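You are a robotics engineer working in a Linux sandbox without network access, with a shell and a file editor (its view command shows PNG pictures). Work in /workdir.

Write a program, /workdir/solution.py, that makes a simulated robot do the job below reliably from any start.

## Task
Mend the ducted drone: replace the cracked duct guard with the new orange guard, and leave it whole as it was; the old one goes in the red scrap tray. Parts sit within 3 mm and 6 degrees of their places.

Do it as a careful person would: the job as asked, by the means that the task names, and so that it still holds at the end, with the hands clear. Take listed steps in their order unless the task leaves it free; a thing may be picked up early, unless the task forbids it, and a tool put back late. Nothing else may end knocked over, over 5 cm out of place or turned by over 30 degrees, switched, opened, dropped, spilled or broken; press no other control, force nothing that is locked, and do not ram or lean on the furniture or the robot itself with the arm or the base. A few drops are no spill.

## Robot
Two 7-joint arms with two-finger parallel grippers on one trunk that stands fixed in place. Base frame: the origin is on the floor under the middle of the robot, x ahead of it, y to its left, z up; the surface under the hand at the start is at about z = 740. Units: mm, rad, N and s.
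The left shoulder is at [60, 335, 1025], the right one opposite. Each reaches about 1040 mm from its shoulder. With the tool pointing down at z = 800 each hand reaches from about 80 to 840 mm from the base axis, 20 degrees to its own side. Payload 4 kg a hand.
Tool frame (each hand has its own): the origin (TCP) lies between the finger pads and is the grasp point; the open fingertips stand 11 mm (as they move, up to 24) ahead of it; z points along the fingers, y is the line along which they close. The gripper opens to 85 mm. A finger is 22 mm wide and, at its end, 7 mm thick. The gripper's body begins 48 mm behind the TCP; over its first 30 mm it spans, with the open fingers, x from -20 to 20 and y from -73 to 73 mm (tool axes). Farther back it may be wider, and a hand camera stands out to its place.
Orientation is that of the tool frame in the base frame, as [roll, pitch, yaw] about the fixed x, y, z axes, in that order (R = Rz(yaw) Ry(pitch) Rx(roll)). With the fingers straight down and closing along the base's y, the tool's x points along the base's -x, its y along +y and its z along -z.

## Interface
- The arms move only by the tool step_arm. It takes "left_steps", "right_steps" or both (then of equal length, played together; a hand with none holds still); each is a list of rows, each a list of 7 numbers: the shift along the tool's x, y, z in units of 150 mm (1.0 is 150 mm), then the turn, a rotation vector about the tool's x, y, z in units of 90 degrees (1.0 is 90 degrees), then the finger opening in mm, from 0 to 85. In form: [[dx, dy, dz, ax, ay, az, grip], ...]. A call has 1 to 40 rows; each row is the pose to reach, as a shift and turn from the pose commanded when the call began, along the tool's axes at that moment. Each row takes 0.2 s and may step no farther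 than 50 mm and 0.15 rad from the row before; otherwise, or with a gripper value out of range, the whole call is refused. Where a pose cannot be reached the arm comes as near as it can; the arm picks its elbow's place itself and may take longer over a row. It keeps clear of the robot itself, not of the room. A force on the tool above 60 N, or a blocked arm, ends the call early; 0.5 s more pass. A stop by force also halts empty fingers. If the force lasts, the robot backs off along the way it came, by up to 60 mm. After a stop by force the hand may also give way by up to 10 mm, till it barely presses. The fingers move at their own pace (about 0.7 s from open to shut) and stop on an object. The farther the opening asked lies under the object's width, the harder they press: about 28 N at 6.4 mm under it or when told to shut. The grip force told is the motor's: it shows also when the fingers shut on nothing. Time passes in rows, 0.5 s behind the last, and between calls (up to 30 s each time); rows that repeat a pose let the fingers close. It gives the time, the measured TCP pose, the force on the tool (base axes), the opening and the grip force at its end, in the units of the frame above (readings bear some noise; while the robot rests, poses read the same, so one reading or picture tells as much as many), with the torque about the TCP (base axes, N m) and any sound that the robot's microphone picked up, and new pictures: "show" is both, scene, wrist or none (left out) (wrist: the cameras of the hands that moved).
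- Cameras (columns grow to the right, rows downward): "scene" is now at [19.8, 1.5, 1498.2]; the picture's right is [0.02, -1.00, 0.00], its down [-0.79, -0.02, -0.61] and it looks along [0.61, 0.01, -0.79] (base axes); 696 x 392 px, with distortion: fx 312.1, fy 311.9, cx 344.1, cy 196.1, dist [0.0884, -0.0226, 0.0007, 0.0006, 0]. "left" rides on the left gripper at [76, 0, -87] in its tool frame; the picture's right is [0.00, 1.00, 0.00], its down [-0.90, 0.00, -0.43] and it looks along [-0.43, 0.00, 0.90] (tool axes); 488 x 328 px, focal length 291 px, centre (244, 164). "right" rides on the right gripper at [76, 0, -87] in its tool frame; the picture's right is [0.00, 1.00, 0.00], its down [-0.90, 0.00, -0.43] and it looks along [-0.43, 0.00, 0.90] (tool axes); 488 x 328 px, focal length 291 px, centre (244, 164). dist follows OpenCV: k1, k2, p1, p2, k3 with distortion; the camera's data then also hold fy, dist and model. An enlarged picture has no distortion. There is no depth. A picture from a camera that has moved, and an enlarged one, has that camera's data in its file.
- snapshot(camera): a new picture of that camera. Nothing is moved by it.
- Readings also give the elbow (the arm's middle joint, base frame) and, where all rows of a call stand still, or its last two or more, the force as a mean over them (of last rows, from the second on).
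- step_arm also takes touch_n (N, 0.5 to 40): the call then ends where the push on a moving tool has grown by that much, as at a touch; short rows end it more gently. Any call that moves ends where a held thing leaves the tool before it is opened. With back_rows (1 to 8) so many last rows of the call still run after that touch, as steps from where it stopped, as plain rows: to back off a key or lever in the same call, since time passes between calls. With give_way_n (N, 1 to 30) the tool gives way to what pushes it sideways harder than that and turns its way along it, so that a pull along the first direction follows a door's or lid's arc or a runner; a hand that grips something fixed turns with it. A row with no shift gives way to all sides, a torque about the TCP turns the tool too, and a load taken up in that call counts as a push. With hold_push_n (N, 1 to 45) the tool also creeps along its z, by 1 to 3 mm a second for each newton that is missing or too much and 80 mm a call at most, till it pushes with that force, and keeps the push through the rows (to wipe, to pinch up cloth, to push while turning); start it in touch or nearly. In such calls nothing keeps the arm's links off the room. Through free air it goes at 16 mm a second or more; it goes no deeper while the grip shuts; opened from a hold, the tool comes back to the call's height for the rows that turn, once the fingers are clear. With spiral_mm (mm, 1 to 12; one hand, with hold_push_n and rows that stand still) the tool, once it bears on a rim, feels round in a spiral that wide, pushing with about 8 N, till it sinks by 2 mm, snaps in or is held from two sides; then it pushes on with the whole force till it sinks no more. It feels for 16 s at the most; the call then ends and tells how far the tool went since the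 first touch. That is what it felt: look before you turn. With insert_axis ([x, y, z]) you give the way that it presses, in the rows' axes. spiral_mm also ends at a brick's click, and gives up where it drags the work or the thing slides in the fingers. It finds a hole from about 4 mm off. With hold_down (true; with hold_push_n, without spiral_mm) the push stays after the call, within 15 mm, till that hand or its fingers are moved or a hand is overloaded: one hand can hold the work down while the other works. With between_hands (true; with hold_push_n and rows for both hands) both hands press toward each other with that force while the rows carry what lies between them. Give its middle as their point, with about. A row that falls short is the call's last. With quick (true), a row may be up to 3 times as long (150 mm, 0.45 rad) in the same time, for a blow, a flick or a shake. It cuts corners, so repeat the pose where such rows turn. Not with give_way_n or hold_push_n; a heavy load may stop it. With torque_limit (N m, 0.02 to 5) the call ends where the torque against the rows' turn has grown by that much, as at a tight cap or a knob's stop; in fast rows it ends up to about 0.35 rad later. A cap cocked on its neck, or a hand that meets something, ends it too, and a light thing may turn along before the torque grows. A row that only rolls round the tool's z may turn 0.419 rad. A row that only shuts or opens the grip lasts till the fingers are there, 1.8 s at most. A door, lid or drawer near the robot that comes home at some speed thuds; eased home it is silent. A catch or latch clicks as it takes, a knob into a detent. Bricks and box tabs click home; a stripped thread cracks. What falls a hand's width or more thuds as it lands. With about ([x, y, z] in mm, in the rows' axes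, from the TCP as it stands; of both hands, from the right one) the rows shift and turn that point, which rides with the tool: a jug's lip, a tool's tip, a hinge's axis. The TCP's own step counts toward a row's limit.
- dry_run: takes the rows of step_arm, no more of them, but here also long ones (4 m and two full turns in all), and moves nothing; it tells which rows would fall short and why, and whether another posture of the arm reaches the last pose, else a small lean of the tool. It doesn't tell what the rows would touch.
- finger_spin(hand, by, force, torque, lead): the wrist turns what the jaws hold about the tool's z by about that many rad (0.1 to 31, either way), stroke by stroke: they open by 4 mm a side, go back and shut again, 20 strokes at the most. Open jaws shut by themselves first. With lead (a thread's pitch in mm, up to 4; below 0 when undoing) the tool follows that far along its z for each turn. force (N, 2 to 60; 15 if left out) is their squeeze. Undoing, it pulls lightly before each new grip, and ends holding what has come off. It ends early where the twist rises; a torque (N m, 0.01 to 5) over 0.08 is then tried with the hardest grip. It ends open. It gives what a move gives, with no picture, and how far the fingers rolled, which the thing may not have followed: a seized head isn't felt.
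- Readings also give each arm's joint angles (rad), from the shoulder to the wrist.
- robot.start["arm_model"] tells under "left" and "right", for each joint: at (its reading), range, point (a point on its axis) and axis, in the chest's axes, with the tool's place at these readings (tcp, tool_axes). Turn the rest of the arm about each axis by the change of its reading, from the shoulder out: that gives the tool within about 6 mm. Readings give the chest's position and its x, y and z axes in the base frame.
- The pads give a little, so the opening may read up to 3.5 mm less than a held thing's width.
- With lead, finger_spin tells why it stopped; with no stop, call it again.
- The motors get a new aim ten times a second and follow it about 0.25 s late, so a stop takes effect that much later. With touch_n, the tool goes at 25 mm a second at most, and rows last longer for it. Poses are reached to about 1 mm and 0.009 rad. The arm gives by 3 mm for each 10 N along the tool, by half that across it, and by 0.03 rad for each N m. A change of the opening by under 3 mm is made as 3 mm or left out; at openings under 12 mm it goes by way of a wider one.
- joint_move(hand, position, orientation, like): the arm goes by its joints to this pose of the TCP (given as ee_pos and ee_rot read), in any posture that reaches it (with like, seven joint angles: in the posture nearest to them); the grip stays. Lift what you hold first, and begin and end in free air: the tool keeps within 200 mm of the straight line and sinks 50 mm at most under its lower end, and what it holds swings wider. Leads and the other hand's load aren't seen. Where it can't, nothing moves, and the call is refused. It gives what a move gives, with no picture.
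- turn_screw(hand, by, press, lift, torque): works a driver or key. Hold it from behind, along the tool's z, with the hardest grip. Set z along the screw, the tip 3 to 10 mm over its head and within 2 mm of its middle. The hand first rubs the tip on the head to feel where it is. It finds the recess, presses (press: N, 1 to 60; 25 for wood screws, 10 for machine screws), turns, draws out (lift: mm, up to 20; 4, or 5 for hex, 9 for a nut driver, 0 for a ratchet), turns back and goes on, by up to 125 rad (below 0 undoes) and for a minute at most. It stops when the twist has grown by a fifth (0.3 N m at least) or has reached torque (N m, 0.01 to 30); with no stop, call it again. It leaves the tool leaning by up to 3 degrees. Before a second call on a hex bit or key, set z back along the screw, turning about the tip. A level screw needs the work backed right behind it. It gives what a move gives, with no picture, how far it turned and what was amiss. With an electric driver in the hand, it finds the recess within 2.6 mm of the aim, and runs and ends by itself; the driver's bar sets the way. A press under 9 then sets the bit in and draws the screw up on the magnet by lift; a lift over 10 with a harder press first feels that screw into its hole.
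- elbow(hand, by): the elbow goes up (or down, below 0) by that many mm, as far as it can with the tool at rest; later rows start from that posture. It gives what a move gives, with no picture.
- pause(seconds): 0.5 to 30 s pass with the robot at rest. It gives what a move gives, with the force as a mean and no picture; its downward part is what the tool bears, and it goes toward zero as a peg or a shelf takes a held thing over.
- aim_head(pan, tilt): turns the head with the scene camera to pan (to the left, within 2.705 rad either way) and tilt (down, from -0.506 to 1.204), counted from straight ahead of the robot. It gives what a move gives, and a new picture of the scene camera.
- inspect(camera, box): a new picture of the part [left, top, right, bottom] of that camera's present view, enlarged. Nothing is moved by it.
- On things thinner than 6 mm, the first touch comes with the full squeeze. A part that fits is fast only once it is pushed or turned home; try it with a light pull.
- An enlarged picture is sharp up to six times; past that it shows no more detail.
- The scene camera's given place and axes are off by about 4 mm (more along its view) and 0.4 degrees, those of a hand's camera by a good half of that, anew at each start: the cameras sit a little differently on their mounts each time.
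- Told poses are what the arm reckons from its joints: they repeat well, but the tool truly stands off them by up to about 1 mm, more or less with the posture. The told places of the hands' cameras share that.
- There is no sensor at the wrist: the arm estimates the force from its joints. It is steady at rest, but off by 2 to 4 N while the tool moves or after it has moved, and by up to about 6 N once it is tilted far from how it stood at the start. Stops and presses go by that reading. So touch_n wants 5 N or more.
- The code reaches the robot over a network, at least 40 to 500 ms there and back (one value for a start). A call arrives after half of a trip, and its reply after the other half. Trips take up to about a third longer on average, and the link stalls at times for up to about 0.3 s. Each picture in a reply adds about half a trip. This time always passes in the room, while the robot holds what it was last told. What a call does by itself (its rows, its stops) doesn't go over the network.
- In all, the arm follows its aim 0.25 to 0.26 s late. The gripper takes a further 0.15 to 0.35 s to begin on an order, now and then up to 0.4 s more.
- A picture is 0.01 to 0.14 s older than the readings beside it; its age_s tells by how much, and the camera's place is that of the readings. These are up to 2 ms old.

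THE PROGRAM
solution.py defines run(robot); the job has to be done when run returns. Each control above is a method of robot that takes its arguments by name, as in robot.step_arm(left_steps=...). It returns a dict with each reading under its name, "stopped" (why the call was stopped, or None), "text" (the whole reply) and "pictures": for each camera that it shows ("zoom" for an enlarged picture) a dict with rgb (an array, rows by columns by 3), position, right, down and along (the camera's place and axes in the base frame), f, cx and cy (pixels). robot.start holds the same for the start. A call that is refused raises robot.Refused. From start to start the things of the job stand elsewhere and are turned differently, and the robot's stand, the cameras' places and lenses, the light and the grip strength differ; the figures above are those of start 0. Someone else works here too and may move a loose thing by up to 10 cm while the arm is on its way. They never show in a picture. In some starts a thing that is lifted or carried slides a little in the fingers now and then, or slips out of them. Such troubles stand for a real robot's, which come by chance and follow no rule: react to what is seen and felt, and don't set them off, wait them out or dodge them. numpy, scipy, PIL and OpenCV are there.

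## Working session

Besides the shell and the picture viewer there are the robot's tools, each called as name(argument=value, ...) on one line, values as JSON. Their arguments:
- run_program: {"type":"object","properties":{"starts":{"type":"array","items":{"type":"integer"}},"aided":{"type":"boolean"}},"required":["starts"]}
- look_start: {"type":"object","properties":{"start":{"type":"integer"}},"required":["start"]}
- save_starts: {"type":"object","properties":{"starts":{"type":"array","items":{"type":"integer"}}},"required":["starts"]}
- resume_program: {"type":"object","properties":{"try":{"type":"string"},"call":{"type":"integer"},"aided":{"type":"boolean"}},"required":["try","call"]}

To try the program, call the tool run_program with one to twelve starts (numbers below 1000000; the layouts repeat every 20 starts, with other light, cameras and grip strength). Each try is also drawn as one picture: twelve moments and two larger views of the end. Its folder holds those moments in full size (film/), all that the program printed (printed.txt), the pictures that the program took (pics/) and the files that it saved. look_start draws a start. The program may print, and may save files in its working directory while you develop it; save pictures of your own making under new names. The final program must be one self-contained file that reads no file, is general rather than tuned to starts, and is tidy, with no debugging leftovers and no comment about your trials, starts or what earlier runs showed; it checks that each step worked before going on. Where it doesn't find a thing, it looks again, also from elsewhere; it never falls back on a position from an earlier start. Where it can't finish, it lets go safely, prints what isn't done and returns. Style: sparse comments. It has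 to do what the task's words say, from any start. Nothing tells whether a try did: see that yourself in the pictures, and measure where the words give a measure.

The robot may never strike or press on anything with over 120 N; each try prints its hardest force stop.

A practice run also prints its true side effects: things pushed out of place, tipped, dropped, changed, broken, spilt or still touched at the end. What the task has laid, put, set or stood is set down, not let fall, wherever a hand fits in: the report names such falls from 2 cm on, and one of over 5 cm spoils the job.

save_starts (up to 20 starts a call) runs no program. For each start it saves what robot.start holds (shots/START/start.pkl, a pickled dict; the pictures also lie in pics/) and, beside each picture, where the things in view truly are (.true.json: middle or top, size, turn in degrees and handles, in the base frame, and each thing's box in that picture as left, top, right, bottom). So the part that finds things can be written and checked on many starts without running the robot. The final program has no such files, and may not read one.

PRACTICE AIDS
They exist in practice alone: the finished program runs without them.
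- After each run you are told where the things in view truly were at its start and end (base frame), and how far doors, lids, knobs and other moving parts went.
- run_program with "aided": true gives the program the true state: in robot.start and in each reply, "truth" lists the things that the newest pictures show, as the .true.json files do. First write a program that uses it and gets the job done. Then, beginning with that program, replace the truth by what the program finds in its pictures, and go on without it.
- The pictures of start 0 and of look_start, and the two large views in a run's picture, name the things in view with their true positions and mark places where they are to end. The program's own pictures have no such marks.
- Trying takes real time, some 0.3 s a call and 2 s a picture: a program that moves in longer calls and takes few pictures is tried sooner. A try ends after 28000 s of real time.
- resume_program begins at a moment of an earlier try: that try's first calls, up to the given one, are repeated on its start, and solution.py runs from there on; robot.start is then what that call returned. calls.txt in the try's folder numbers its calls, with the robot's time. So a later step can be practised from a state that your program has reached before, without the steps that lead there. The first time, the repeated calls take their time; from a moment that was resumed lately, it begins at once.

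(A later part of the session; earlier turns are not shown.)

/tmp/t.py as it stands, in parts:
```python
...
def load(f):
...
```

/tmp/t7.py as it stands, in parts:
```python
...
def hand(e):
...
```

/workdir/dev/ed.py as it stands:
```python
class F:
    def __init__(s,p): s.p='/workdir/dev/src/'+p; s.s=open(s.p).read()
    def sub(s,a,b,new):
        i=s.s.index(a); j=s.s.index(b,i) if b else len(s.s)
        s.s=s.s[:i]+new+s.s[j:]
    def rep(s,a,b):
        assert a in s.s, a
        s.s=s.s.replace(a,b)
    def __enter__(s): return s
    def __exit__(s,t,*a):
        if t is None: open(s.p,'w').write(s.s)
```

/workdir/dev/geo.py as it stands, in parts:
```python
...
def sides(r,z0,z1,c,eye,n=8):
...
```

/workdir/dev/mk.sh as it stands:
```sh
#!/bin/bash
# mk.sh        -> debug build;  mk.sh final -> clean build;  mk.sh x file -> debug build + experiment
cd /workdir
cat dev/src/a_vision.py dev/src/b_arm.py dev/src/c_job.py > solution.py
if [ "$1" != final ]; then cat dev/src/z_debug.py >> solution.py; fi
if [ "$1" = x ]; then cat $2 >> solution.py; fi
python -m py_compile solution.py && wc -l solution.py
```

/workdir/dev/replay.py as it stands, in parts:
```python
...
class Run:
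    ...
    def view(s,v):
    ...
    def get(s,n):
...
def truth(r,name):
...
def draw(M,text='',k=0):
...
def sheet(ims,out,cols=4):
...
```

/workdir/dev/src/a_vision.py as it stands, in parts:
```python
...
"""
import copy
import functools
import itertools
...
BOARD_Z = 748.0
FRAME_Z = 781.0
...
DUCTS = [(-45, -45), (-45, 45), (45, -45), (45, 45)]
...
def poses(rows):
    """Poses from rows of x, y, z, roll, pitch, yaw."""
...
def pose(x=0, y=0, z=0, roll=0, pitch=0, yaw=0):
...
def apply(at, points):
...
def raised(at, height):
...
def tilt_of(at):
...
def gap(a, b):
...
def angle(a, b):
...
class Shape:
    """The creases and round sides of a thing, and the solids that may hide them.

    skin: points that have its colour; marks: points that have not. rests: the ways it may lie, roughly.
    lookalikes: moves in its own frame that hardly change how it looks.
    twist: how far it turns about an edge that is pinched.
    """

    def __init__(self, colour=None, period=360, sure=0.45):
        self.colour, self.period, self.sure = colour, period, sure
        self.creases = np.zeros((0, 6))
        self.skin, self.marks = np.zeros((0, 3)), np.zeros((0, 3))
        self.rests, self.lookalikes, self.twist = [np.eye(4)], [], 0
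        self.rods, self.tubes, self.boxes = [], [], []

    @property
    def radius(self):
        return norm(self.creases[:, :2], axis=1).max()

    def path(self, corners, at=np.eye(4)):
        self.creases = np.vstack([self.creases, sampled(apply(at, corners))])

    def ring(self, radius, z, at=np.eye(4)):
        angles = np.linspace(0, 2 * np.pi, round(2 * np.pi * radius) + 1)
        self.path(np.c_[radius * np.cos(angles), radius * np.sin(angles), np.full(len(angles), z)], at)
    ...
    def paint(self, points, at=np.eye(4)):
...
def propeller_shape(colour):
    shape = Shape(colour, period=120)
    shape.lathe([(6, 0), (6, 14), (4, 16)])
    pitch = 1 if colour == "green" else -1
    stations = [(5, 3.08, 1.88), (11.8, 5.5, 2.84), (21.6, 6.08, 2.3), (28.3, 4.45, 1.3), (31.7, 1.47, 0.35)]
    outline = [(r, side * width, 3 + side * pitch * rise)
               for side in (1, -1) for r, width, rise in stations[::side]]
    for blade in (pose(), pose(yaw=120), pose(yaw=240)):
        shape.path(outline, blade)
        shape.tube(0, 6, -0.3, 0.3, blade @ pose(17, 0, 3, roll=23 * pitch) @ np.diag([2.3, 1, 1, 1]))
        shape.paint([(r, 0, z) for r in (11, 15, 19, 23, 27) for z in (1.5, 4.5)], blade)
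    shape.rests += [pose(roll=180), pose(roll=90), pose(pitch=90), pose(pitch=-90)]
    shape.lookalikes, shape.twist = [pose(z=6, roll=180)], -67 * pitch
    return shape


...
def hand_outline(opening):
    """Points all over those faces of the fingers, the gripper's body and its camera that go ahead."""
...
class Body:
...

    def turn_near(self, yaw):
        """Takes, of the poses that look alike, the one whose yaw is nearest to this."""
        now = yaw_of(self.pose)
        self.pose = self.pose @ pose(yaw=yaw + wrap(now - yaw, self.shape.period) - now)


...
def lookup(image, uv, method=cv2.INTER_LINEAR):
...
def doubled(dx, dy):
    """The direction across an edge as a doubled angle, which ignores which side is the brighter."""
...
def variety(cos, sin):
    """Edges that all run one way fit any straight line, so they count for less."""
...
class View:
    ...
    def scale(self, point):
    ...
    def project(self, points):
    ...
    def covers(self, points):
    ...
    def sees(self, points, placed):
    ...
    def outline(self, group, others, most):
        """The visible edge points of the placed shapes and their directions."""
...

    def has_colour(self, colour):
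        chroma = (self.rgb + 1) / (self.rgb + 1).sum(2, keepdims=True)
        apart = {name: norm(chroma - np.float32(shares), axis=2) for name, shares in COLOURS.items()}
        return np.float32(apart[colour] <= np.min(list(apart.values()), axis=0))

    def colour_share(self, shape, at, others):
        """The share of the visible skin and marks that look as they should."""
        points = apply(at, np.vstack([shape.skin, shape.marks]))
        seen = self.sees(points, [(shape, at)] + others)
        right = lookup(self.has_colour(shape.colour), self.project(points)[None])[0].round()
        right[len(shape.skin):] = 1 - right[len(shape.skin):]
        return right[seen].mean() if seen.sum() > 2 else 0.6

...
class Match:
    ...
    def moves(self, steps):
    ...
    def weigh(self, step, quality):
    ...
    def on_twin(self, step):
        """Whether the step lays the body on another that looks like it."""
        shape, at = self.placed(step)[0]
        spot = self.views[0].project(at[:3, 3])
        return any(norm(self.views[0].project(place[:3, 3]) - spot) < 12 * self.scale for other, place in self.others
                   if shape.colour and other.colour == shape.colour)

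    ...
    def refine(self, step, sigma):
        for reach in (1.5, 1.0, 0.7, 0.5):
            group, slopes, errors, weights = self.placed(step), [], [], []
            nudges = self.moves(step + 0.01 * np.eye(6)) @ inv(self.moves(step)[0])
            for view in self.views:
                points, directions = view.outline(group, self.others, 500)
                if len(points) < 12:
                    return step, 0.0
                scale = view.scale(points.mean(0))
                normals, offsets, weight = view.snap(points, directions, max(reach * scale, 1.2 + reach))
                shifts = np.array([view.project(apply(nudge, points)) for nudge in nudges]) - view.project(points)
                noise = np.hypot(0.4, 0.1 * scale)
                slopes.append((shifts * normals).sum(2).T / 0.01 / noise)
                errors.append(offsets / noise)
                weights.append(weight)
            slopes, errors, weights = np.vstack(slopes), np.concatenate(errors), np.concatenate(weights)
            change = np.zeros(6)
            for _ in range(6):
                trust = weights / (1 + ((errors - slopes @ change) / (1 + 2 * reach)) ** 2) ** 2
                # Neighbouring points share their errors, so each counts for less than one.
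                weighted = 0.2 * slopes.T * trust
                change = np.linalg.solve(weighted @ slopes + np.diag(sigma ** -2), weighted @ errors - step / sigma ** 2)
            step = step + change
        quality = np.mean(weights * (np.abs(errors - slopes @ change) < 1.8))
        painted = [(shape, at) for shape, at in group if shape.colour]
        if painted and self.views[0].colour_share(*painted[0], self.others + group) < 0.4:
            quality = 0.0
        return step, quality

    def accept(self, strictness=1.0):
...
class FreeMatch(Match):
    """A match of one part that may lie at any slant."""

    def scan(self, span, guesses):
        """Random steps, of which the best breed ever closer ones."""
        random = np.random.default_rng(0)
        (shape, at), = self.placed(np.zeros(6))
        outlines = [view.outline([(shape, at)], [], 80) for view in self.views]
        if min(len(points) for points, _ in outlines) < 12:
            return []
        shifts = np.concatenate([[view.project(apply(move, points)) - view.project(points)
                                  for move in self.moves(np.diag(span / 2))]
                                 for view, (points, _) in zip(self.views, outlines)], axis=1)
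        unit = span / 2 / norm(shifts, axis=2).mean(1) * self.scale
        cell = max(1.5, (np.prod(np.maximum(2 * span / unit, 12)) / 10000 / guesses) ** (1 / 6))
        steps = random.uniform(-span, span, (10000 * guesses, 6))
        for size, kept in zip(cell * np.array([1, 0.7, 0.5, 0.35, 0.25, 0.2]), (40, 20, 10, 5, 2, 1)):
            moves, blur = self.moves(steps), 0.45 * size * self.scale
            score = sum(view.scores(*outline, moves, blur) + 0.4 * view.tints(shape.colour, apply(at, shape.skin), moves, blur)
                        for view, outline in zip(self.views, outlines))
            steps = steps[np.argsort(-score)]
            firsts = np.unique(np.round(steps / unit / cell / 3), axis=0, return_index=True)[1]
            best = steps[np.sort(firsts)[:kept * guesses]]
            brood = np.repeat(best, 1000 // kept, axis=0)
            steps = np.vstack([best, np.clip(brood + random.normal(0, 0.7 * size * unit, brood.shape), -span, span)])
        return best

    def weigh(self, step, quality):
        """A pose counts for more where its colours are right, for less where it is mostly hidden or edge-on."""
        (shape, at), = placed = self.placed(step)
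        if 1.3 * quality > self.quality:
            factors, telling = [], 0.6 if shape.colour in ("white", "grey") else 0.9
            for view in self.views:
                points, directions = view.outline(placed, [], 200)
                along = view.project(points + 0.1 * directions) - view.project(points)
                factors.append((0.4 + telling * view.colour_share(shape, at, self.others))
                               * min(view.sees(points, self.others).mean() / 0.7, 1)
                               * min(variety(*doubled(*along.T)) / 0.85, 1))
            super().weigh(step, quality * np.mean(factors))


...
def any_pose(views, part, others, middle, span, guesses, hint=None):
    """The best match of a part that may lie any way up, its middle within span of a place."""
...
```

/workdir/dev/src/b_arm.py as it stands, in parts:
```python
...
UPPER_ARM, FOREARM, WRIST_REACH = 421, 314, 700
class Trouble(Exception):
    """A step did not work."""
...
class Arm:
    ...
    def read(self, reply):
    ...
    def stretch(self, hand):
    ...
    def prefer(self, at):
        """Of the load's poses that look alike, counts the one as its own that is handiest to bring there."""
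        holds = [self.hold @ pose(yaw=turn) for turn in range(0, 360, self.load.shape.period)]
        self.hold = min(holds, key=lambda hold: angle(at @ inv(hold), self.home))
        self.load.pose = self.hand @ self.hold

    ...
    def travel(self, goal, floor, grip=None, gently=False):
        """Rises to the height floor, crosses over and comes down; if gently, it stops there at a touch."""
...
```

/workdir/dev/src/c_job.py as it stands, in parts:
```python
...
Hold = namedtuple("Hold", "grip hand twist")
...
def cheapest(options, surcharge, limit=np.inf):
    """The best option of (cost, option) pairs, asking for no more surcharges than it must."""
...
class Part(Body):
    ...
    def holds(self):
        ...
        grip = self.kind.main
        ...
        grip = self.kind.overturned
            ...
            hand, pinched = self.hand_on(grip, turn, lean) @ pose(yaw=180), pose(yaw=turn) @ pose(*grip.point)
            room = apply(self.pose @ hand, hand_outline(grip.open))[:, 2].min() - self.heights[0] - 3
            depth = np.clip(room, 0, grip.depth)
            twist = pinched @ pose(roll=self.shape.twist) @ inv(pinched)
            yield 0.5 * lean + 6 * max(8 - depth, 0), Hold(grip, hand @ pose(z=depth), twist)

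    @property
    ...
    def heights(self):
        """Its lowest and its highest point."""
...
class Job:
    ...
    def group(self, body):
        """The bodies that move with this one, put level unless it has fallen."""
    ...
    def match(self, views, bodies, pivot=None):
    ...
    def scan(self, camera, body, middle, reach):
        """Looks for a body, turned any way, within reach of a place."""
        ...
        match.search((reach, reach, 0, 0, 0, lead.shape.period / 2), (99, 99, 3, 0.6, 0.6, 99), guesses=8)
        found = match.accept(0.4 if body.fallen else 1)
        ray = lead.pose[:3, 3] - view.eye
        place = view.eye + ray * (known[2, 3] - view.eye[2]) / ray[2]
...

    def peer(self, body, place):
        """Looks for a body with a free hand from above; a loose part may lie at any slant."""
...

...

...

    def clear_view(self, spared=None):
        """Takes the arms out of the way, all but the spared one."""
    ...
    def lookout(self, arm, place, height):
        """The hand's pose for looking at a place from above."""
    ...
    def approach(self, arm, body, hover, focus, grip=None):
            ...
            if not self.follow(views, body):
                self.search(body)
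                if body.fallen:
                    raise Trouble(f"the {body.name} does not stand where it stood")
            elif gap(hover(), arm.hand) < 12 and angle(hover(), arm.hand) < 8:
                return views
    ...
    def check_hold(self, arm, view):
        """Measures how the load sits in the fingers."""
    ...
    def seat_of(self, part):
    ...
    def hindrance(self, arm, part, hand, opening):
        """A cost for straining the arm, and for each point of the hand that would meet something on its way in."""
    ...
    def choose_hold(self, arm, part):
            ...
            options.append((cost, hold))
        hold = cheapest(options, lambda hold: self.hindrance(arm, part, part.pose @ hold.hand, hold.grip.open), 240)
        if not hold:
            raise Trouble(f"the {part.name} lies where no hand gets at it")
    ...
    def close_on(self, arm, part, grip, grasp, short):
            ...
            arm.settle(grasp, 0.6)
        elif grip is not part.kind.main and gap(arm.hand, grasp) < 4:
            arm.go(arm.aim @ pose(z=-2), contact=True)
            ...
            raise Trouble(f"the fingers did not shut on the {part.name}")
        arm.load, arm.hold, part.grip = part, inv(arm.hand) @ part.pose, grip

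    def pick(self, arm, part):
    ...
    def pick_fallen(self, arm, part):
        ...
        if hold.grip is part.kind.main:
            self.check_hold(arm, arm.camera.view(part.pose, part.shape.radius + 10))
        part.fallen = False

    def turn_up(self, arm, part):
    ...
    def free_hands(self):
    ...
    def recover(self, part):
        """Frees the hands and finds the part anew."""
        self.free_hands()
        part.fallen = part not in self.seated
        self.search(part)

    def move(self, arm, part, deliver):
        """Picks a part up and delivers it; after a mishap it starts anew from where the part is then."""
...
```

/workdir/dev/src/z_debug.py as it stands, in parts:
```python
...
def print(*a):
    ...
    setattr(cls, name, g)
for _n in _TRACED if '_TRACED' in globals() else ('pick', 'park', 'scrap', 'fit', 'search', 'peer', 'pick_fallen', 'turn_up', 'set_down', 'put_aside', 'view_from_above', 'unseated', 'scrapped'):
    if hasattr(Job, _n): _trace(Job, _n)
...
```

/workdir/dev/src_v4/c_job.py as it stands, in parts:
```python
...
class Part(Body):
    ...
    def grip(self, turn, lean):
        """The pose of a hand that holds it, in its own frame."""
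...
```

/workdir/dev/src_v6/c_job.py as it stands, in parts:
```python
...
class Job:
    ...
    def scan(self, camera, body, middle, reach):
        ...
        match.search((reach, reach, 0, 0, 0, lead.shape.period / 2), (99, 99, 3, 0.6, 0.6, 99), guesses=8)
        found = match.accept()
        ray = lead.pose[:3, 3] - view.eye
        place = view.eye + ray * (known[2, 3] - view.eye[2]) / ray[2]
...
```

View /tmp/a.png

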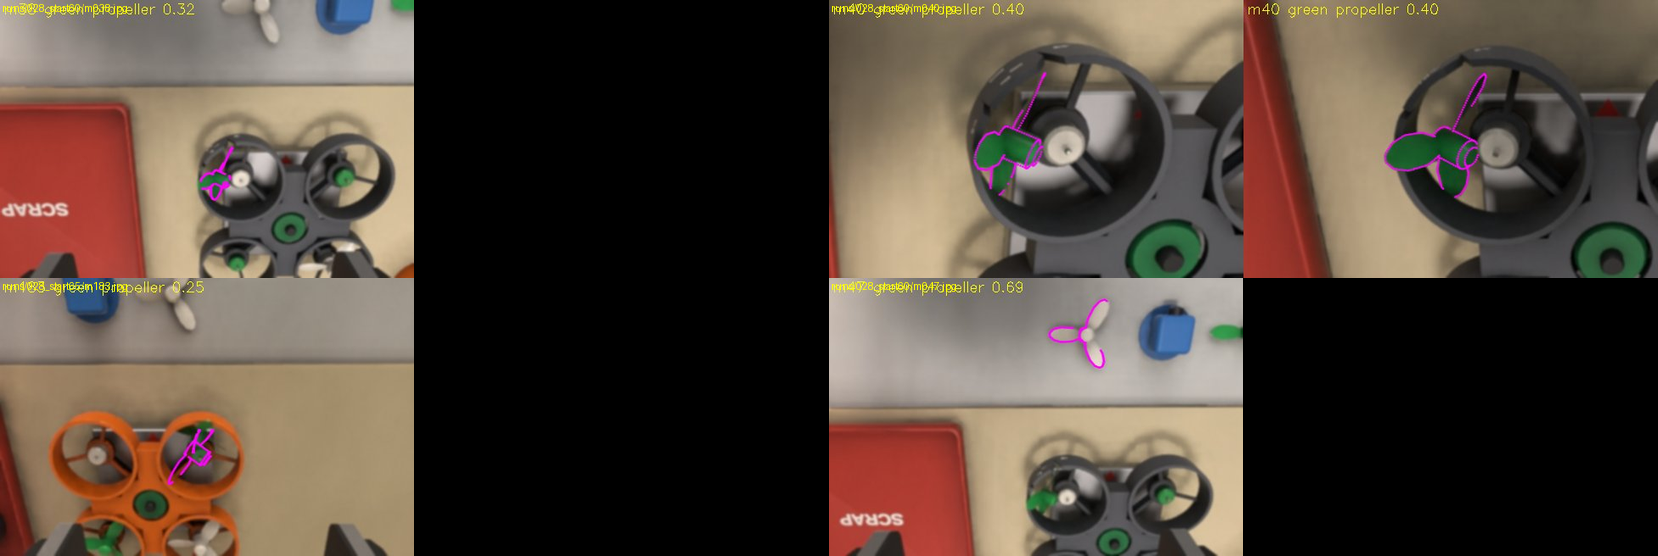

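```bash
cd /workdir && cat dev/replay.py | head -60; python - <<'E'
import pickle,numpy as np
for run in ('028_start62','027_start40'):
    R=pickle.load(open(f'runs/{run}/rec.pkl','rb'))
    print(run,[(r['n'],np.round(r['pivot'][:2,3]).tolist()) for r in R if r['views'][0][0]['position'][2]>1400][:16])
E
```

```text
import pickle,glob,json,os,sys,time
exec(open('/workdir/dev/src/a_vision.py').read())
SH={'drone':frame_shape(),'scrap tray':TrayShape(),'cracked guard':guard_shape('grey'),'orange guard':guard_shape('orange'),'canopy':canopy_shape(),'green propeller':propeller_shape('green'),'white propeller':propeller_shape('white')}
class Run:
    def __init__(s,name):
        s.d='/workdir/runs/'+name; s.rec={r['n']:r for r in pickle.load(open(s.d+'/rec.pkl','rb'))}
        s.pics=[(f,json.load(open(f))) for f in sorted(glob.glob(s.d+'/pics/*_zoom.json'))]
        calls=[int(l.split()[0]) for l in open(s.d+'/calls.txt') if 'inspect' in l]
    def view(s,v):
        pic,mount=v
        c=[f for f,j in s.pics if np.allclose(j['position'],pic['position'],atol=.06) and abs(j['f']-pic['f'])<.06 and abs(j['cx']-pic['cx'])<.06 and abs(j['cy']-pic['cy'])<.06 and abs(j['age_s']-pic['age_s'])<1e-3]
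        return View(dict(pic,rgb=cv2.imread(c[0][:-4]+'png')[:,:,::-1].copy()),mount)
    def get(s,n):
        r=s.rec[n]
        return [s.view(v) for v in r['views']],[Body(k,SH[k],p) for k,p in r['bodies']],[Body(k,gripper_shape(o) if k=='fingers' else SH[k],p) for k,p,o in r['others']],r
def truth(r,name):
    return [(x['centre'],x['foot_top_z'][0],x['yaw'],x['tilt']) for x in r['truth'] if 'centre' in x and name.split()[-1] in x['name'] and name.split()[0] in x['name']]
def draw(M,text='',k=0):
    v=M.views[k]; im=np.clip(v.rgb,0,255).astype(np.uint8).copy()
    P,D=v.outline(M.placed(M.step),M.others,500)
    for u in v.project(P): cv2.circle(im,tuple(int(round(a*16)) for a in u),10,(255,0,255),-1,cv2.LINE_AA,4)
    cv2.putText(im,text,(4,16),0,.5,(255,255,0),1); return cv2.resize(im,(488,328))[:,:,::-1]
def sheet(ims,out,cols=4):
    ims=ims+[ims[0]*0]*(-len(ims)%cols)
    cv2.imwrite(out,np.vstack([np.hstack(ims[i:i+cols]) for i in range(0,len(ims),cols)]))
028_start62 [(3, [600.0, 0.0]), (4, [600.0, 0.0]), (5, [600.0, -130.0]), (6, [600.0, 130.0]), (7, [330.0, -130.0]), (8, [330.0, 130.0]), (9, [600.0, -400.0]), (10, [600.0, 0.0]), (11, [600.0, -130.0]), (12, [600.0, 130.0]), (153, [455.0, -273.0]), (167, [330.0, -400.0])]
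027_start40 [(3, [600.0, 0.0]), (4, [600.0, 0.0]), (5, [600.0, -130.0]), (6, [600.0, 0.0]), (7, [600.0, -130.0]), (8, [600.0, 130.0]), (91, [344.0, 6.0]), (92, [330.0, 130.0]), (93, [330.0, -130.0]), (94, [600.0, 130.0]), (95, [600.0, -130.0]), (115, [330.0, 400.0]), (116, [330.0, -400.0]), (117, [600.0, 400.0]), (118, [600.0, -400.0])]
```

```bash
cd /workdir && cat > /tmp/t.py <<'E'
exec(open('/workdir/dev/replay.py').read())
def strays(view, places, known):
    size = 12 * view.scale(places.mean(0))
    corners = cv2.GaussianBlur(norm(view.directions, axis=2), (0, 0), size) - norm(cv2.GaussianBlur(view.directions, (0, 0), size), axis=2)
    for body in known:
        hull = cv2.convexHull(view.project(apply(body.pose, body.shape.creases[:, :3])).astype(np.int32))
        cv2.fillConvexPoly(corners, hull, 0); cv2.polylines(corners, [hull], True, 0, int(3 * size))
    return corners
ims=[]
for run,ns in (('028_start62',(153,167)),('027_start40',(91,93,94,95))):
    R=Run(run)
    for n in ns:
        v,b,o,r=R.get(n); v=v[0]
        c=strays(v,r['pivot'][None,:3,3],[x for x in o if x.name!='fingers'])
        im=np.clip(v.rgb,0,255).astype(np.uint8)[:,:,::-1]; print(n,c.max())
        ims+=[cv2.resize(im,(488,275)),cv2.resize(cv2.applyColorMap(np.uint8(np.clip(c*600,0,255)),cv2.COLORMAP_INFERNO),(488,275))]
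sheet(ims,'/tmp/a.png',4)
E
python /tmp/t.py
```

```text
153 0.5649267
167 0.6425593
91 0.6755043
93 0.67864627
94 0.47370946
95 0.44607913
```

View /tmp/a.png

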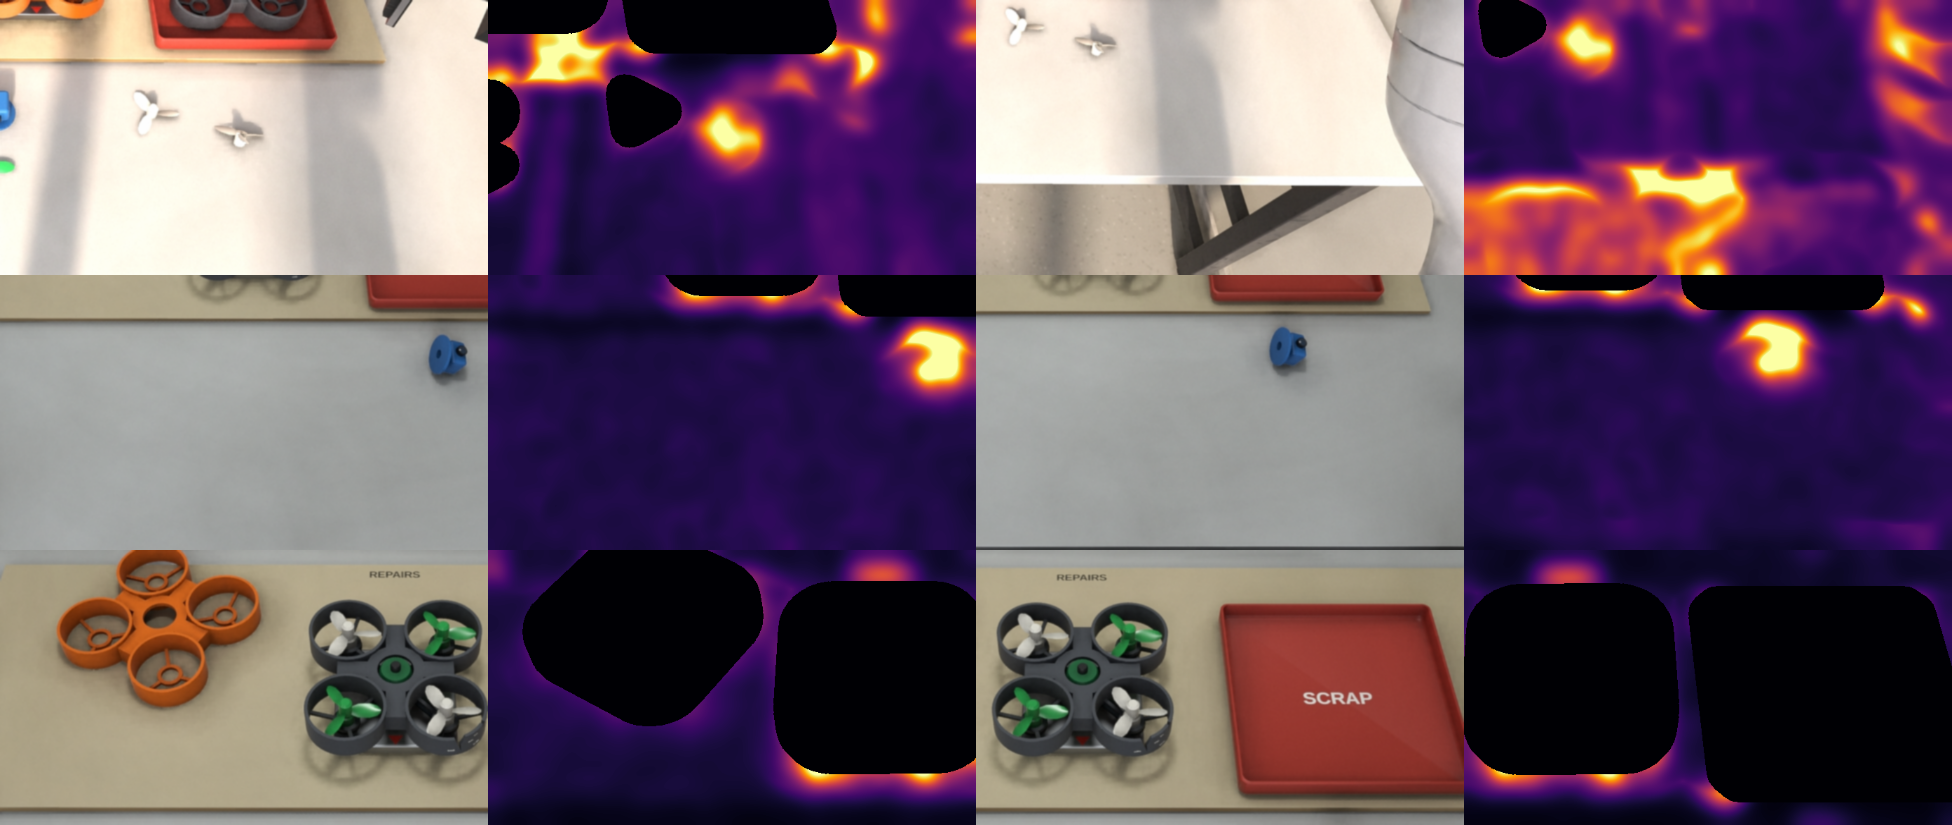

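```bash
cd /workdir && ls dev; cat > dev/bench.py <<'E'
"""bench.py tag : any_pose on the recorded peers"""
import sys,multiprocessing as mp
exec(open('/workdir/dev/replay.py').read())
cv2.setNumThreads(1)
class K: pass
def cases():
    out=[]
    for d in sorted(glob.glob('runs/02[5-8]_*/rec.pkl')):
        name=d.split('/')[1]; R=pickle.load(open(d,'rb')); seen=set(); count={}
        for r in R:
            key=(len(r['views']),tuple(r['views'][0][0]['position']))
            if not r['free'] or max(r['span'][:2])<20 or key in seen or r['views'][0][0]['position'][2]>1400: continue
            seen.add(key); nm=r['bodies'][0][0]
            T=[t for t in truth(r,nm) if not any(k==nm and norm(p[:2,3]-t[0][:2])<10 for k,p,o in r['others'])]
            T=[t for t in T if np.abs(r['pivot'][:2,3]-t[0][:2]).max()<r['span'][0]]
            k2=(len(r['views']),tuple(np.round(np.array(T[0][0])/8)) if T else None); count[k2]=count.get(k2,0)+1
            if count[k2]<=(1 if T else 3) and (not T or T[0][3]>25 or len(out)%4==0): out.append((name,r['n'],T[0] if T else None))
    return out
def one(c):
    name,n,t=c; R=Run(name); v,b,o,r=R.get(n); part=b[0]; part.kind=K(); part.kind.top={'ler':16,'opy':28,'ard':24}[part.name[-3:]]
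    t0=time.time(); far=len(v)==1
    M=any_pose(v,part,o,r['pivot'][:3,3],(100,100,42) if far else (22,22,45),16 if far else 8)
    mid=apply(M.found,(0,0,part.kind.top/2))
    if t is None: ok='none'
    elif far: ok='ok' if norm(v[0].project(mid)-v[0].project(np.array(t[0],float)))/v[0].scale(mid)<18 else 'BAD'
    else: ok='ok' if norm(mid-t[0])<14 and abs(tilt_of(M.found)-t[3])<12 else 'BAD'
    return (name,n,'far' if far else 'near',part.name,t and int(t[3]),ok,round(M.quality,2),round(time.time()-t0))
if __name__=='__main__':
    C=cases()
    if len(sys.argv)>2: print(len(C),sum(c[2] is None for c in C)); sys.exit()
    with mp.Pool(2) as p: res=p.map(one,C,1)
    pickle.dump(res,open(f'/tmp/bench_{sys.argv[1]}.pkl','wb'))
    for kind in ('far','near'):
        r=[x for x in res if x[2]==kind]
        print(kind,'ok',sum(x[5]=='ok' for x in r),'of',sum(x[5]!='none' for x in r),'ok q',sorted(float(x[6]) for x in r if x[5]=='ok')[:8],'none q',sorted(float(x[6]) for x in r if x[5]=='none')[-6:],'time',sum(x[7] for x in r))
        for x in r:
            if x[5]=='BAD': print('   ',*x)
E
python dev/bench.py a count
```

```text
base.py
brief.py
drop.py
drops.py
ed.py
geo.py
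log.sh
mk.sh
mkdrop.sh
mont.py
mv.py
replay.py
slides.py
src
src_v1
src_v2
src_v3
src_v4
src_v5
src_v6
vis.py
x_flip.py
151 52
```

```bash
cd /workdir && time OMP_NUM_THREADS=1 OPENBLAS_NUM_THREADS=1 python dev/bench.py a
```

```text
Still running in the background as job /tmp/bash_jobs.1000/5727834e4df7 (pid 7122).
```

```bash
cat /tmp/bash_jobs.1000/5727834e4df7/stdout /tmp/bash_jobs.1000/5727834e4df7/stderr
```

```text
far ok 57 of 59 ok q [0.27, 0.32, 0.35, 0.42, 0.57, 0.59, 0.61, 0.62] none q [0.52, 0.53, 0.55, 0.56, 0.57, 0.75] time 1637
    028_start62 114 far white propeller 137 BAD 0.55 22
    028_start65 447 far green propeller 72 BAD 0.49 20
near ok 38 of 40 ok q [0.4, 0.5, 0.52, 0.54, 0.56, 0.62, 0.63, 0.69] none q [0.33, 0.33, 0.36, 0.4, 0.41, 1.04] time 979
    028_start65 210 near green propeller 52 BAD 0.22 20
    028_start65 494 near green propeller 72 BAD 0.25 18

real	21m58.880s
user	41m10.749s
sys	0m8.279s
```

```bash
cd /workdir && python - <<'E'
import pickle
for x in pickle.load(open('/tmp/bench_a.pkl','rb')):
    if x[5]=='none' and x[6]>(0.5 if x[2]=='far' else .32) or x[5]=='ok' and x[6]<.55: print(x)
E
python - <<'E'
import sys; sys.path.insert(0,'/workdir/dev')
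from ed import F
with F('a_vision.py') as f:
    f.rep('''    def has_colour(self, colour):''','''    def clutter(self, size):
        """A map of where edges run every way within size pixels, as on a small thing but not along a straight rim."""
        field = cv2.GaussianBlur(np.dstack([self.directions, norm(self.directions, axis=2)]), (0, 0), size)
        return field[..., 2] - norm(field[..., :2], axis=2)

    def has_colour(self, colour):''')
    f.rep('''                   if shape.colour and other.colour == shape.colour)''','''                   if shape.colour and other.radius == shape.radius)''')
    f.rep('''    """A match of one part that may lie at any slant."""

''','''    """A match of one part that may lie at any slant."""

    def __init__(self, views, bodies, others, pivot):
        super().__init__(views, bodies, others, pivot)
        self.middle = apply(bodies[0].pose, bodies[0].shape.creases[:, :3].mean(0))
        self.clutter = [view.clutter(0.3 * bodies[0].shape.radius * self.scale) for view in views]

    def stands_out(self, moves):
        """How plainly some small thing is seen at the part's middle after each move."""
        middles = moves[:, :3] @ np.append(self.middle, 1)
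        clutter = [lookup(field, view.project(middles).reshape(-1, 1, 2)[k:k + 30000])
                   for view, field in zip(self.views, self.clutter) for k in range(0, len(middles), 30000)]
        return np.minimum(np.concatenate(clutter).reshape(len(self.views), -1).mean(0) / 0.25, 1)

''')
    f.rep('''            steps = steps[np.argsort(-score)]
''','''            steps = steps[np.argsort(-score * self.stands_out(moves))]
''')
    f.rep('''                               * min(view.sees(points, self.others).mean() / 0.7, 1)
                               * min(variety(*doubled(*along.T)) / 0.85, 1))
            super().weigh(step, quality * np.mean(factors))''','''                               * min(view.sees(points, self.others).mean() / 0.6, 1))
            super().weigh(step, quality * np.mean(factors) * self.stands_out(self.moves(step))[0])''')
    f.rep('''                points, directions = view.outline(placed, [], 200)
                along = view.project(points + 0.1 * directions) - view.project(points)
''','''                points, _ = view.outline(placed, [], 200)
''')
    f.rep("for less where it is mostly hidden or edge-on.","for less where it is mostly hidden.")
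    f.rep('''    @property
    def radius(self):''','''    @functools.cached_property
    def radius(self):''')
E
cd /workdir; (time OMP_NUM_THREADS=1 OPENBLAS_NUM_THREADS=1 python dev/bench.py b) > /tmp/bench_b.txt 2>&1; cat /tmp/bench_b.txt
```

```text
('025_start42', 57, 'near', 'white propeller', None, 'none', np.float64(0.33), 20)
('025_start42', 65, 'far', 'white propeller', None, 'none', np.float64(0.52), 22)
('025_start42', 71, 'near', 'white propeller', None, 'none', np.float64(0.33), 20)
('025_start43', 25, 'far', 'green propeller', 137, 'ok', np.float64(0.42), 22)
('025_start43', 128, 'far', 'green propeller', 137, 'ok', np.float64(0.35), 22)
('025_start43', 140, 'near', 'green propeller', 137, 'ok', np.float64(0.54), 20)
('025_start45', 30, 'near', 'canopy', 108, 'ok', np.float64(0.52), 31)
('025_start45', 297, 'far', 'canopy', None, 'none', np.float64(0.75), 27)
('026_start40', 72, 'near', 'canopy', 94, 'ok', np.float64(0.5), 29)
('026_start43', 41, 'near', 'green propeller', None, 'none', np.float64(1.04), 5)
('027_start40', 21, 'far', 'canopy', None, 'none', np.float64(0.53), 28)
('027_start42', 57, 'near', 'white propeller', None, 'none', np.float64(0.33), 19)
('027_start42', 70, 'near', 'white propeller', None, 'none', np.float64(0.33), 22)
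('028_start60', 34, 'far', 'green propeller', 59, 'ok', np.float64(0.32), 21)
('028_start60', 41, 'near', 'green propeller', 59, 'ok', np.float64(0.4), 21)
('028_start60', 54, 'near', 'green propeller', None, 'none', np.float64(0.4), 19)
('028_start60', 161, 'far', 'green propeller', None, 'none', np.float64(0.55), 19)
('028_start62', 121, 'near', 'white propeller', None, 'none', np.float64(0.33), 20)
('028_start62', 134, 'near', 'white propeller', None, 'none', np.float64(0.41), 21)
('028_start62', 147, 'near', 'white propeller', None, 'none', np.float64(0.36), 21)
('028_start65', 183, 'far', 'green propeller', 52, 'ok', np.float64(0.27), 20)
('028_start65', 203, 'far', 'green propeller', None, 'none', np.float64(0.56), 22)
('028_start65', 217, 'far', 'green propeller', None, 'none', np.float64(0.57), 22)
Still running in the background as job /tmp/bash_jobs.1000/400eae8dbbc7 (pid 7406).
```

```bash
cd /workdir && python - <<'E'
import sys; sys.path.insert(0,'/workdir/dev')
from ed import F
with F('c_job.py') as f:
    f.rep("        found = match.accept(0.4 if body.fallen else 1)\n","        found = match.accept()\n")
    f.sub("    def peer(self, body, place):","    def clear_view(",'''    def free_arm(self, place):
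        arm = min(self.arms, key=lambda arm: (arm.load is not None, -arm.side * place[1]))
        self.clear_view(arm)
        return arm

    def search(self, body):
        """Looks for a standing body where it was last, then all over the table, then with a hand."""
        last = self.group(body)[0].pose[:2, 3]
        tiles = sorted(itertools.product((330, 600), (-400, -130, 130, 400)), key=lambda tile: norm(tile - last))
        self.clear_view()
        if any(self.scan(self.head, body, tile, 140) for tile in [last] + tiles):
            return
        for place in last + [(20, 0), (0, 100), (0, -100), (-120, 0)]:
            arm = self.free_arm(place)
            arm.travel(self.lookout(arm, place, 210), 880, grip=85)
            if self.scan(arm.camera, body, place, 90):
                return
        raise Trouble(f"the {body.name} is not to be seen")

    def peer(self, part, place, reach):
        """The best match of a part lying at any slant near a place, seen from high up and then from two sides."""
        arm, others = self.free_arm(place), self.others(part)

        def view(place, height, aside, radius):
            arm.travel(self.lookout(arm, place + (0, aside), height), 880, grip=85)
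            return arm.camera.view(pose(*place, FRAME_Z - 10), radius + part.shape.radius)

        far = view(place, 210, 0, reach)
        hint = any_pose([far], part, self.others(part), (*place, FRAME_Z), (reach, reach, 42), guesses=16).found
        ray = apply(hint, (0, 0, part.kind.top / 2)) - far.eye
        middle = far.eye + ray * (FRAME_Z - far.eye[2]) / ray[2]
        near = [view(middle[:2], 100 + part.shape.radius, aside, 25) for aside in (-40, 40)]
        return any_pose(near, part, self.others(part), middle, (22, 22, 45), guesses=8, hint=hint)

    def strays(self, part):
        """Places round the drone where the head sees some small thing that is not known, the likeliest first."""
        self.clear_view()
        square = np.array([(u, v, 0) for u in range(-135, 136, 5) for v in range(-135, 136, 5)])
        found, places = [], []
        for offset in itertools.product((-200, 70), (-270, 0, 270)):
            middle = np.append(self.frame.pose[:2, 3] + offset, BOARD_Z)
            clutter = self.head.view(pose(*middle), 150).clutter_at(middle + square, self.others(part))
            found += [(score, place[:2]) for score, place in zip(clutter, middle + square) if score > 0.3]
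        for _, place in sorted(found, key=lambda pair: norm(pair[1] - part.middle[:2]) / 2000 - pair[0]):
            if all(norm(place - other) > 50 for other in places):
                places.append(place)
        return places[:6]

    def haunts(self, part):
        """Where a fallen part may lie, and within what reach."""
        yield part.middle[:2], 100
        yield from ((place, part.shape.radius) for place in self.strays(part))
        yield from ((body.pose[:2, 3], 100) for body in (self.frame, self.tray))

    def find_fallen(self, part):
        matches = []
        for place, reach in self.haunts(part):
            with contextlib.suppress(OutOfReach):
                matches.append(self.peer(part, place, reach))
                if matches[-1].quality > part.shape.sure:
                    break
        best = max(matches, key=quality_of, default=None)
        if not best or not best.accept(0.7):
            raise Trouble(f"the {part.name} is not to be seen")
        part.pose, part.fallen = best.bodies[0].pose, True

''')
    f.rep("arm, others = self.free_arm(place), self.others(part)","arm = self.free_arm(place)")
    f.rep('''                self.search(body)
                if body.fallen:
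                    raise Trouble(f"the {body.name} does not stand where it stood")
''','''                self.search(body)
''')
    f.rep('''        self.free_hands()
        part.fallen = part not in self.seated
        self.search(part)
''','''        self.free_hands()
        (self.search if part in self.seated else self.find_fallen)(part)
''')
    f.rep('''            room = apply(self.pose @ hand, hand_outline(grip.open))[:, 2].min() - self.heights[0] - 3
            depth = np.clip(room, 0, grip.depth)
            twist = pinched @ pose(roll=self.shape.twist) @ inv(pinched)
            yield 0.5 * lean + 6 * max(8 - depth, 0), Hold(grip, hand @ pose(z=depth), twist)
''','''            room = apply(self.pose @ hand, hand_outline(grip.open))[:, 2].min() - self.heights[0] - 3
            deepest, twist = np.clip(room, 0, grip.depth), pinched @ pose(roll=self.shape.twist) @ inv(pinched)
            for depth in (deepest, deepest / 2, -3):
                yield 0.5 * lean + 6 * max(8 - depth, 0) + deepest - depth, Hold(grip, hand @ pose(z=depth), twist)
''')
    f.rep('''        hold = cheapest(options, lambda hold: self.hindrance(arm, part, part.pose @ hold.hand, hold.grip.open), 240)
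''','''
        def surcharge(hold):
            strain = min(map(arm.strain, part.alike(raised(self.seat_of(part), 30)) @ hold.hand))
            return self.hindrance(arm, part, part.pose @ hold.hand, hold.grip.open) + strain * (hold.grip is part.kind.main)

        hold = cheapest(options, surcharge, 300)
''')
    f.rep("gap(arm.hand, grasp) < 4:","gap(arm.hand, grasp) < 9:")
with F('a_vision.py') as f:
    f.rep("import copy\n","import contextlib\nimport copy\n")
    f.rep('''    def has_colour(self, colour):''','''    def clutter_at(self, points, known):
        """The clutter at some points, apart from that of the known bodies."""
        size = 12 * self.scale(points.mean(0))
        field = self.clutter(size)
        for body in known:
            edges = apply(body.pose, body.shape.creases[:, :3])
            if self.covers(edges).any():
                hull = cv2.convexHull(self.project(edges).astype(np.int32))
                cv2.polylines(cv2.fillConvexPoly(field, hull, 0), [hull], True, 0, int(3 * size))
        return lookup(field, self.project(points)[None])[0]

    def has_colour(self, colour):''')
    f.rep('''    def turn_near(self, yaw):''','''    def alike(self, at):
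        """The poses in which it looks as it does in this one."""
        return at @ poses([(0, 0, 0, 0, 0, turn) for turn in range(0, 360, self.shape.period)])

    def turn_near(self, yaw):''')
with F('b_arm.py') as f:
    f.rep('''        holds = [self.hold @ pose(yaw=turn) for turn in range(0, 360, self.load.shape.period)]
        self.hold = min(holds, key=lambda hold: angle(at @ inv(hold), self.home))
''','''        def effort(hold):
            return angle(at @ inv(hold), self.home) + 3 * max(self.stretch(raised(at @ inv(hold), 30)) - WRIST_REACH, 0)

        self.hold = min(self.load.alike(self.hold), key=effort)
''')
with F('z_debug.py') as f:
    f.rep("'search', 'peer',","'search', 'peer', 'strays',")
E
grep -n "fallen" dev/src/*.py | grep -v z_debug; cat /tmp/bench_b.txt
```

```text
dev/src/a_vision.py:301:        self.fallen = False
dev/src/c_job.py:83:        """The bodies that move with this one, put level unless it has fallen."""
dev/src/c_job.py:85:            body.pose = body.pose if body.fallen else level(body.pose)
dev/src/c_job.py:104:        if body.fallen:
dev/src/c_job.py:182:        """Where a fallen part may lie, and within what reach."""
dev/src/c_job.py:187:    def find_fallen(self, part):
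dev/src/c_job.py:197:        part.pose, part.fallen = best.bodies[0].pose, True
dev/src/c_job.py:354:        """Of all holds on a fallen part, the one that keeps the hand most upright and clear of other things."""
dev/src/c_job.py:402:    def pick_fallen(self, arm, part):
dev/src/c_job.py:417:        part.fallen = False
dev/src/c_job.py:548:        (self.search if part in self.seated else self.find_fallen)(part)
dev/src/c_job.py:558:                (self.pick_fallen if part.fallen else self.pick)(arm, part)
```

```bash
cd /workdir && python - <<'E'
import sys; sys.path.insert(0,'/workdir/dev')
from ed import F
with F('c_job.py') as f:
    f.rep('''            self.check_hold(arm, arm.camera.view(part.pose, part.shape.radius + 10))
        part.fallen = False
''','''            self.check_hold(arm, arm.camera.view(part.pose, part.shape.radius + 10))
''')
    f.rep('''        arm.load, arm.hold, part.grip = part, inv(arm.hand) @ part.pose, grip
''','''        arm.load, arm.hold, part.grip, part.fallen = part, inv(arm.hand) @ part.pose, grip, False
''')
E
sleep 560; cat /tmp/bench_b.txt
```

```text
far ok 57 of 59 ok q [0.29, 0.35, 0.44, 0.51, 0.51, 0.52, 0.55, 0.55] none q [0.44, 0.45, 0.5, 0.59, 0.59, 0.75] time 1617
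    028_start60 34 far green propeller 59 BAD 0.57 19
    028_start65 183 far green propeller 52 BAD 0.65 22
near ok 36 of 40 ok q [0.4, 0.5, 0.5, 0.51, 0.53, 0.55, 0.62, 0.63] none q [0.26, 0.28, 0.29, 0.31, 0.41, 1.04] time 1010
    025_start45 285 near canopy 94 BAD 0.31 28
    027_start40 44 near canopy 108 BAD 0.32 27
    028_start65 210 near green propeller 52 BAD 0.25 20
    028_start65 494 near green propeller 72 BAD 0.26 18

real	21m59.772s
user	41m56.085s
sys	0m7.771s
```

```bash
cd /workdir && sed -i 's/view.clutter(0.3 \* bodies\[0\].shape.radius \* self.scale)/view.clutter((7 + 0.2 * bodies[0].shape.radius) * self.scale)/' dev/src/a_vision.py && cat > /tmp/t.py <<'E'
import multiprocessing as mp
exec(open('/workdir/dev/replay.py').read())
class K: pass
def one(c):
    name,n=c; R=Run(name); v,b,o,r=R.get(n); part=b[0]; part.kind=K(); part.kind.top={'ler':16,'opy':28,'ard':24}[part.name[-3:]]
    far=len(v)==1
    M=any_pose(v,part,o,r['pivot'][:3,3],(100,100,42) if far else (22,22,45),16 if far else 8)
    return draw(M,f'{name} {n} q={M.quality:.2f} t={tilt_of(M.found):.0f} z={M.found[2,3]:.0f} s={M.stands_out(M.moves(M.step))[0]:.2f}')
C=[('028_start60',34),('028_start65',183),('025_start45',285),('027_start40',44),('028_start65',210),('028_start65',494),('025_start45',297),('026_start43',41)]
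with mp.Pool(2) as p: sheet(p.map(one,C,1),'/tmp/a.png',4)
E
OMP_NUM_THREADS=1 python /tmp/t.py
```

```text
(no output)
```

View /tmp/a.png

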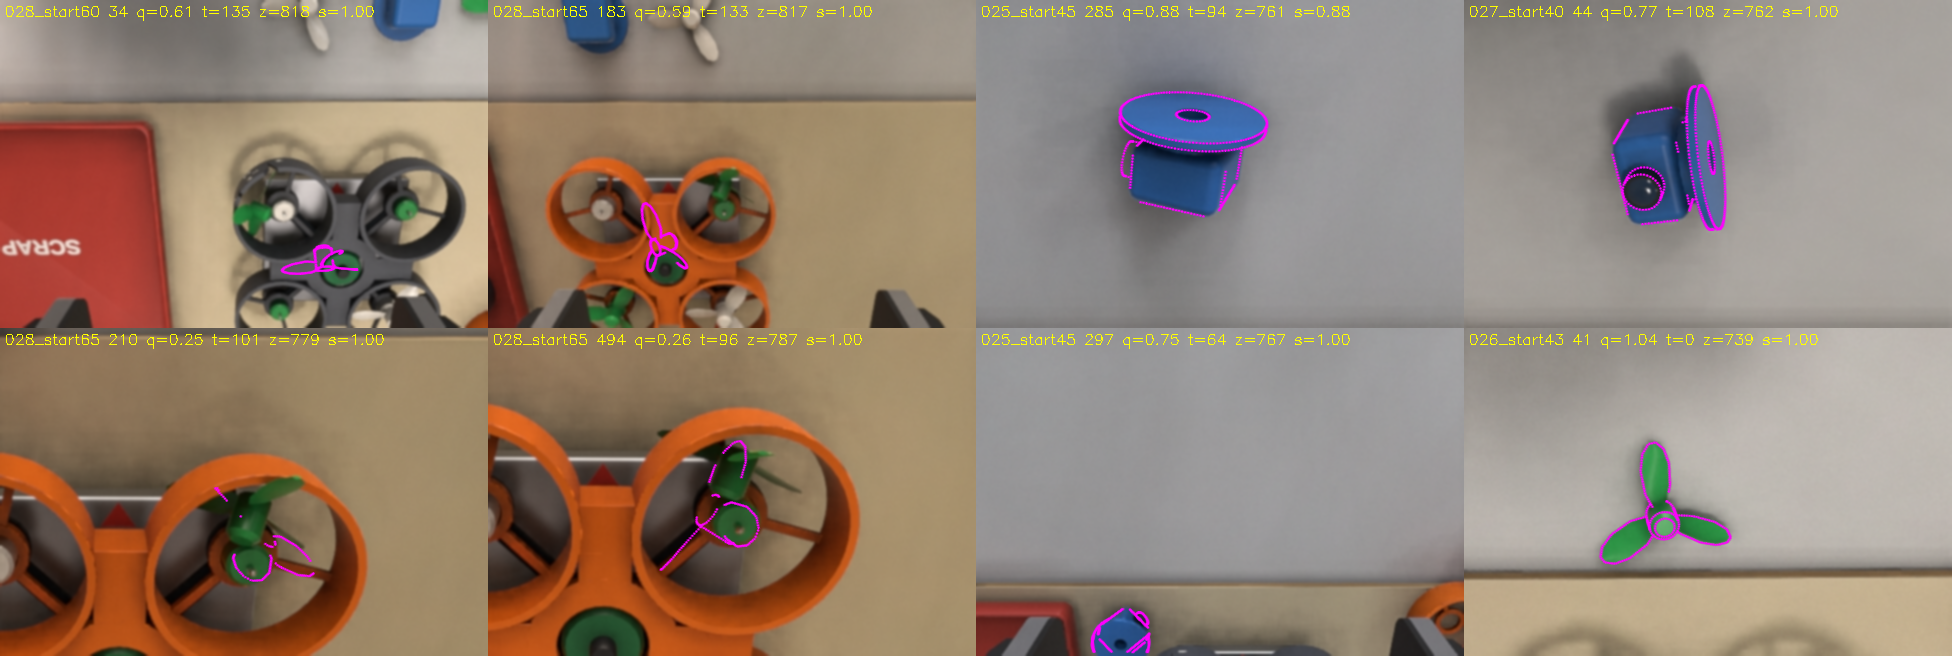

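```bash
cd /workdir && python - <<'E'
import sys; sys.path.insert(0,'/workdir/dev')
from ed import F
with F('a_vision.py') as f:
    f.rep('''        seen = self.sees(points, [(shape, at)] + others)
        right = lookup(self.has_colour(shape.colour), self.project(points)[None])[0].round()
        right[len(shape.skin):] = 1 - right[len(shape.skin):]
''','''        marked = np.arange(len(points)) >= len(shape.skin)
        seen = self.sees(points, others) & (~marked | self.sees(points, [(shape, at)]))
        right = (lookup(self.has_colour(shape.colour), self.project(points)[None])[0] > 0.5) != marked
''')
    f.rep('''        if painted and self.views[0].colour_share(*painted[0], self.others + group) < 0.4:''','''        if painted and self.views[0].colour_share(*painted[0], self.others + painted[1:]) < 0.4:''')
    f.rep('''        shape.paint([(r, 0, z) for r in (11, 15, 19, 23, 27) for z in (1.5, 4.5)], blade)
''','''        shape.paint([(r, 0, 3) for r in (11, 15, 19, 23, 27)] + [(3, 0, 7), (3, 0, 13)], blade)
''')
    f.rep("skin: points that have its colour; marks: points that have not.","skin: points that have its colour; marks: points that have not.")
E
(time OMP_NUM_THREADS=1 OPENBLAS_NUM_THREADS=1 python dev/bench.py c) > /tmp/bench_c.txt 2>&1; cat /tmp/bench_c.txt
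```

```text
Still running in the background as job /tmp/bash_jobs.1000/6c99a15fdac0 (pid 7804).
```

```bash
cat /tmp/bench_c.txt; cd /workdir; dev/mk.sh
```

```text
far ok 57 of 59 ok q [0.43, 0.44, 0.45, 0.47, 0.5, 0.6, 0.6, 0.61] none q [0.52, 0.52, 0.66, 0.69, 0.75, 0.78] time 1610
    028_start60 34 far green propeller 59 BAD 0.58 20
    028_start65 447 far green propeller 72 BAD 0.4 20
near ok 39 of 40 ok q [0.45, 0.48, 0.51, 0.62, 0.65, 0.67, 0.71, 0.71] none q [0.27, 0.28, 0.28, 0.29, 0.34, 1.04] time 957
    028_start65 494 near green propeller 72 BAD 0.31 17

real	21m30.781s
user	41m52.672s
sys	0m6.910s
1554 solution.py
```

```bash
cd /workdir && python - <<'E'
import sys; sys.path.insert(0,'/workdir/dev')
from ed import F
with F('c_job.py') as f:
    f.rep('''        yield from ((body.pose[:2, 3], 100) for body in (self.frame, self.tray))
''','''        yield from ((apply(self.frame.pose, (*duct, 0))[:2], 40) for duct in DUCTS)
        yield self.tray.pose[:2, 3], 100
''')
    f.rep("best.accept(0.7)","best.accept(0.8)")
E
dev/mk.sh; python -c "import solution"
```

```text
1555 solution.py
```

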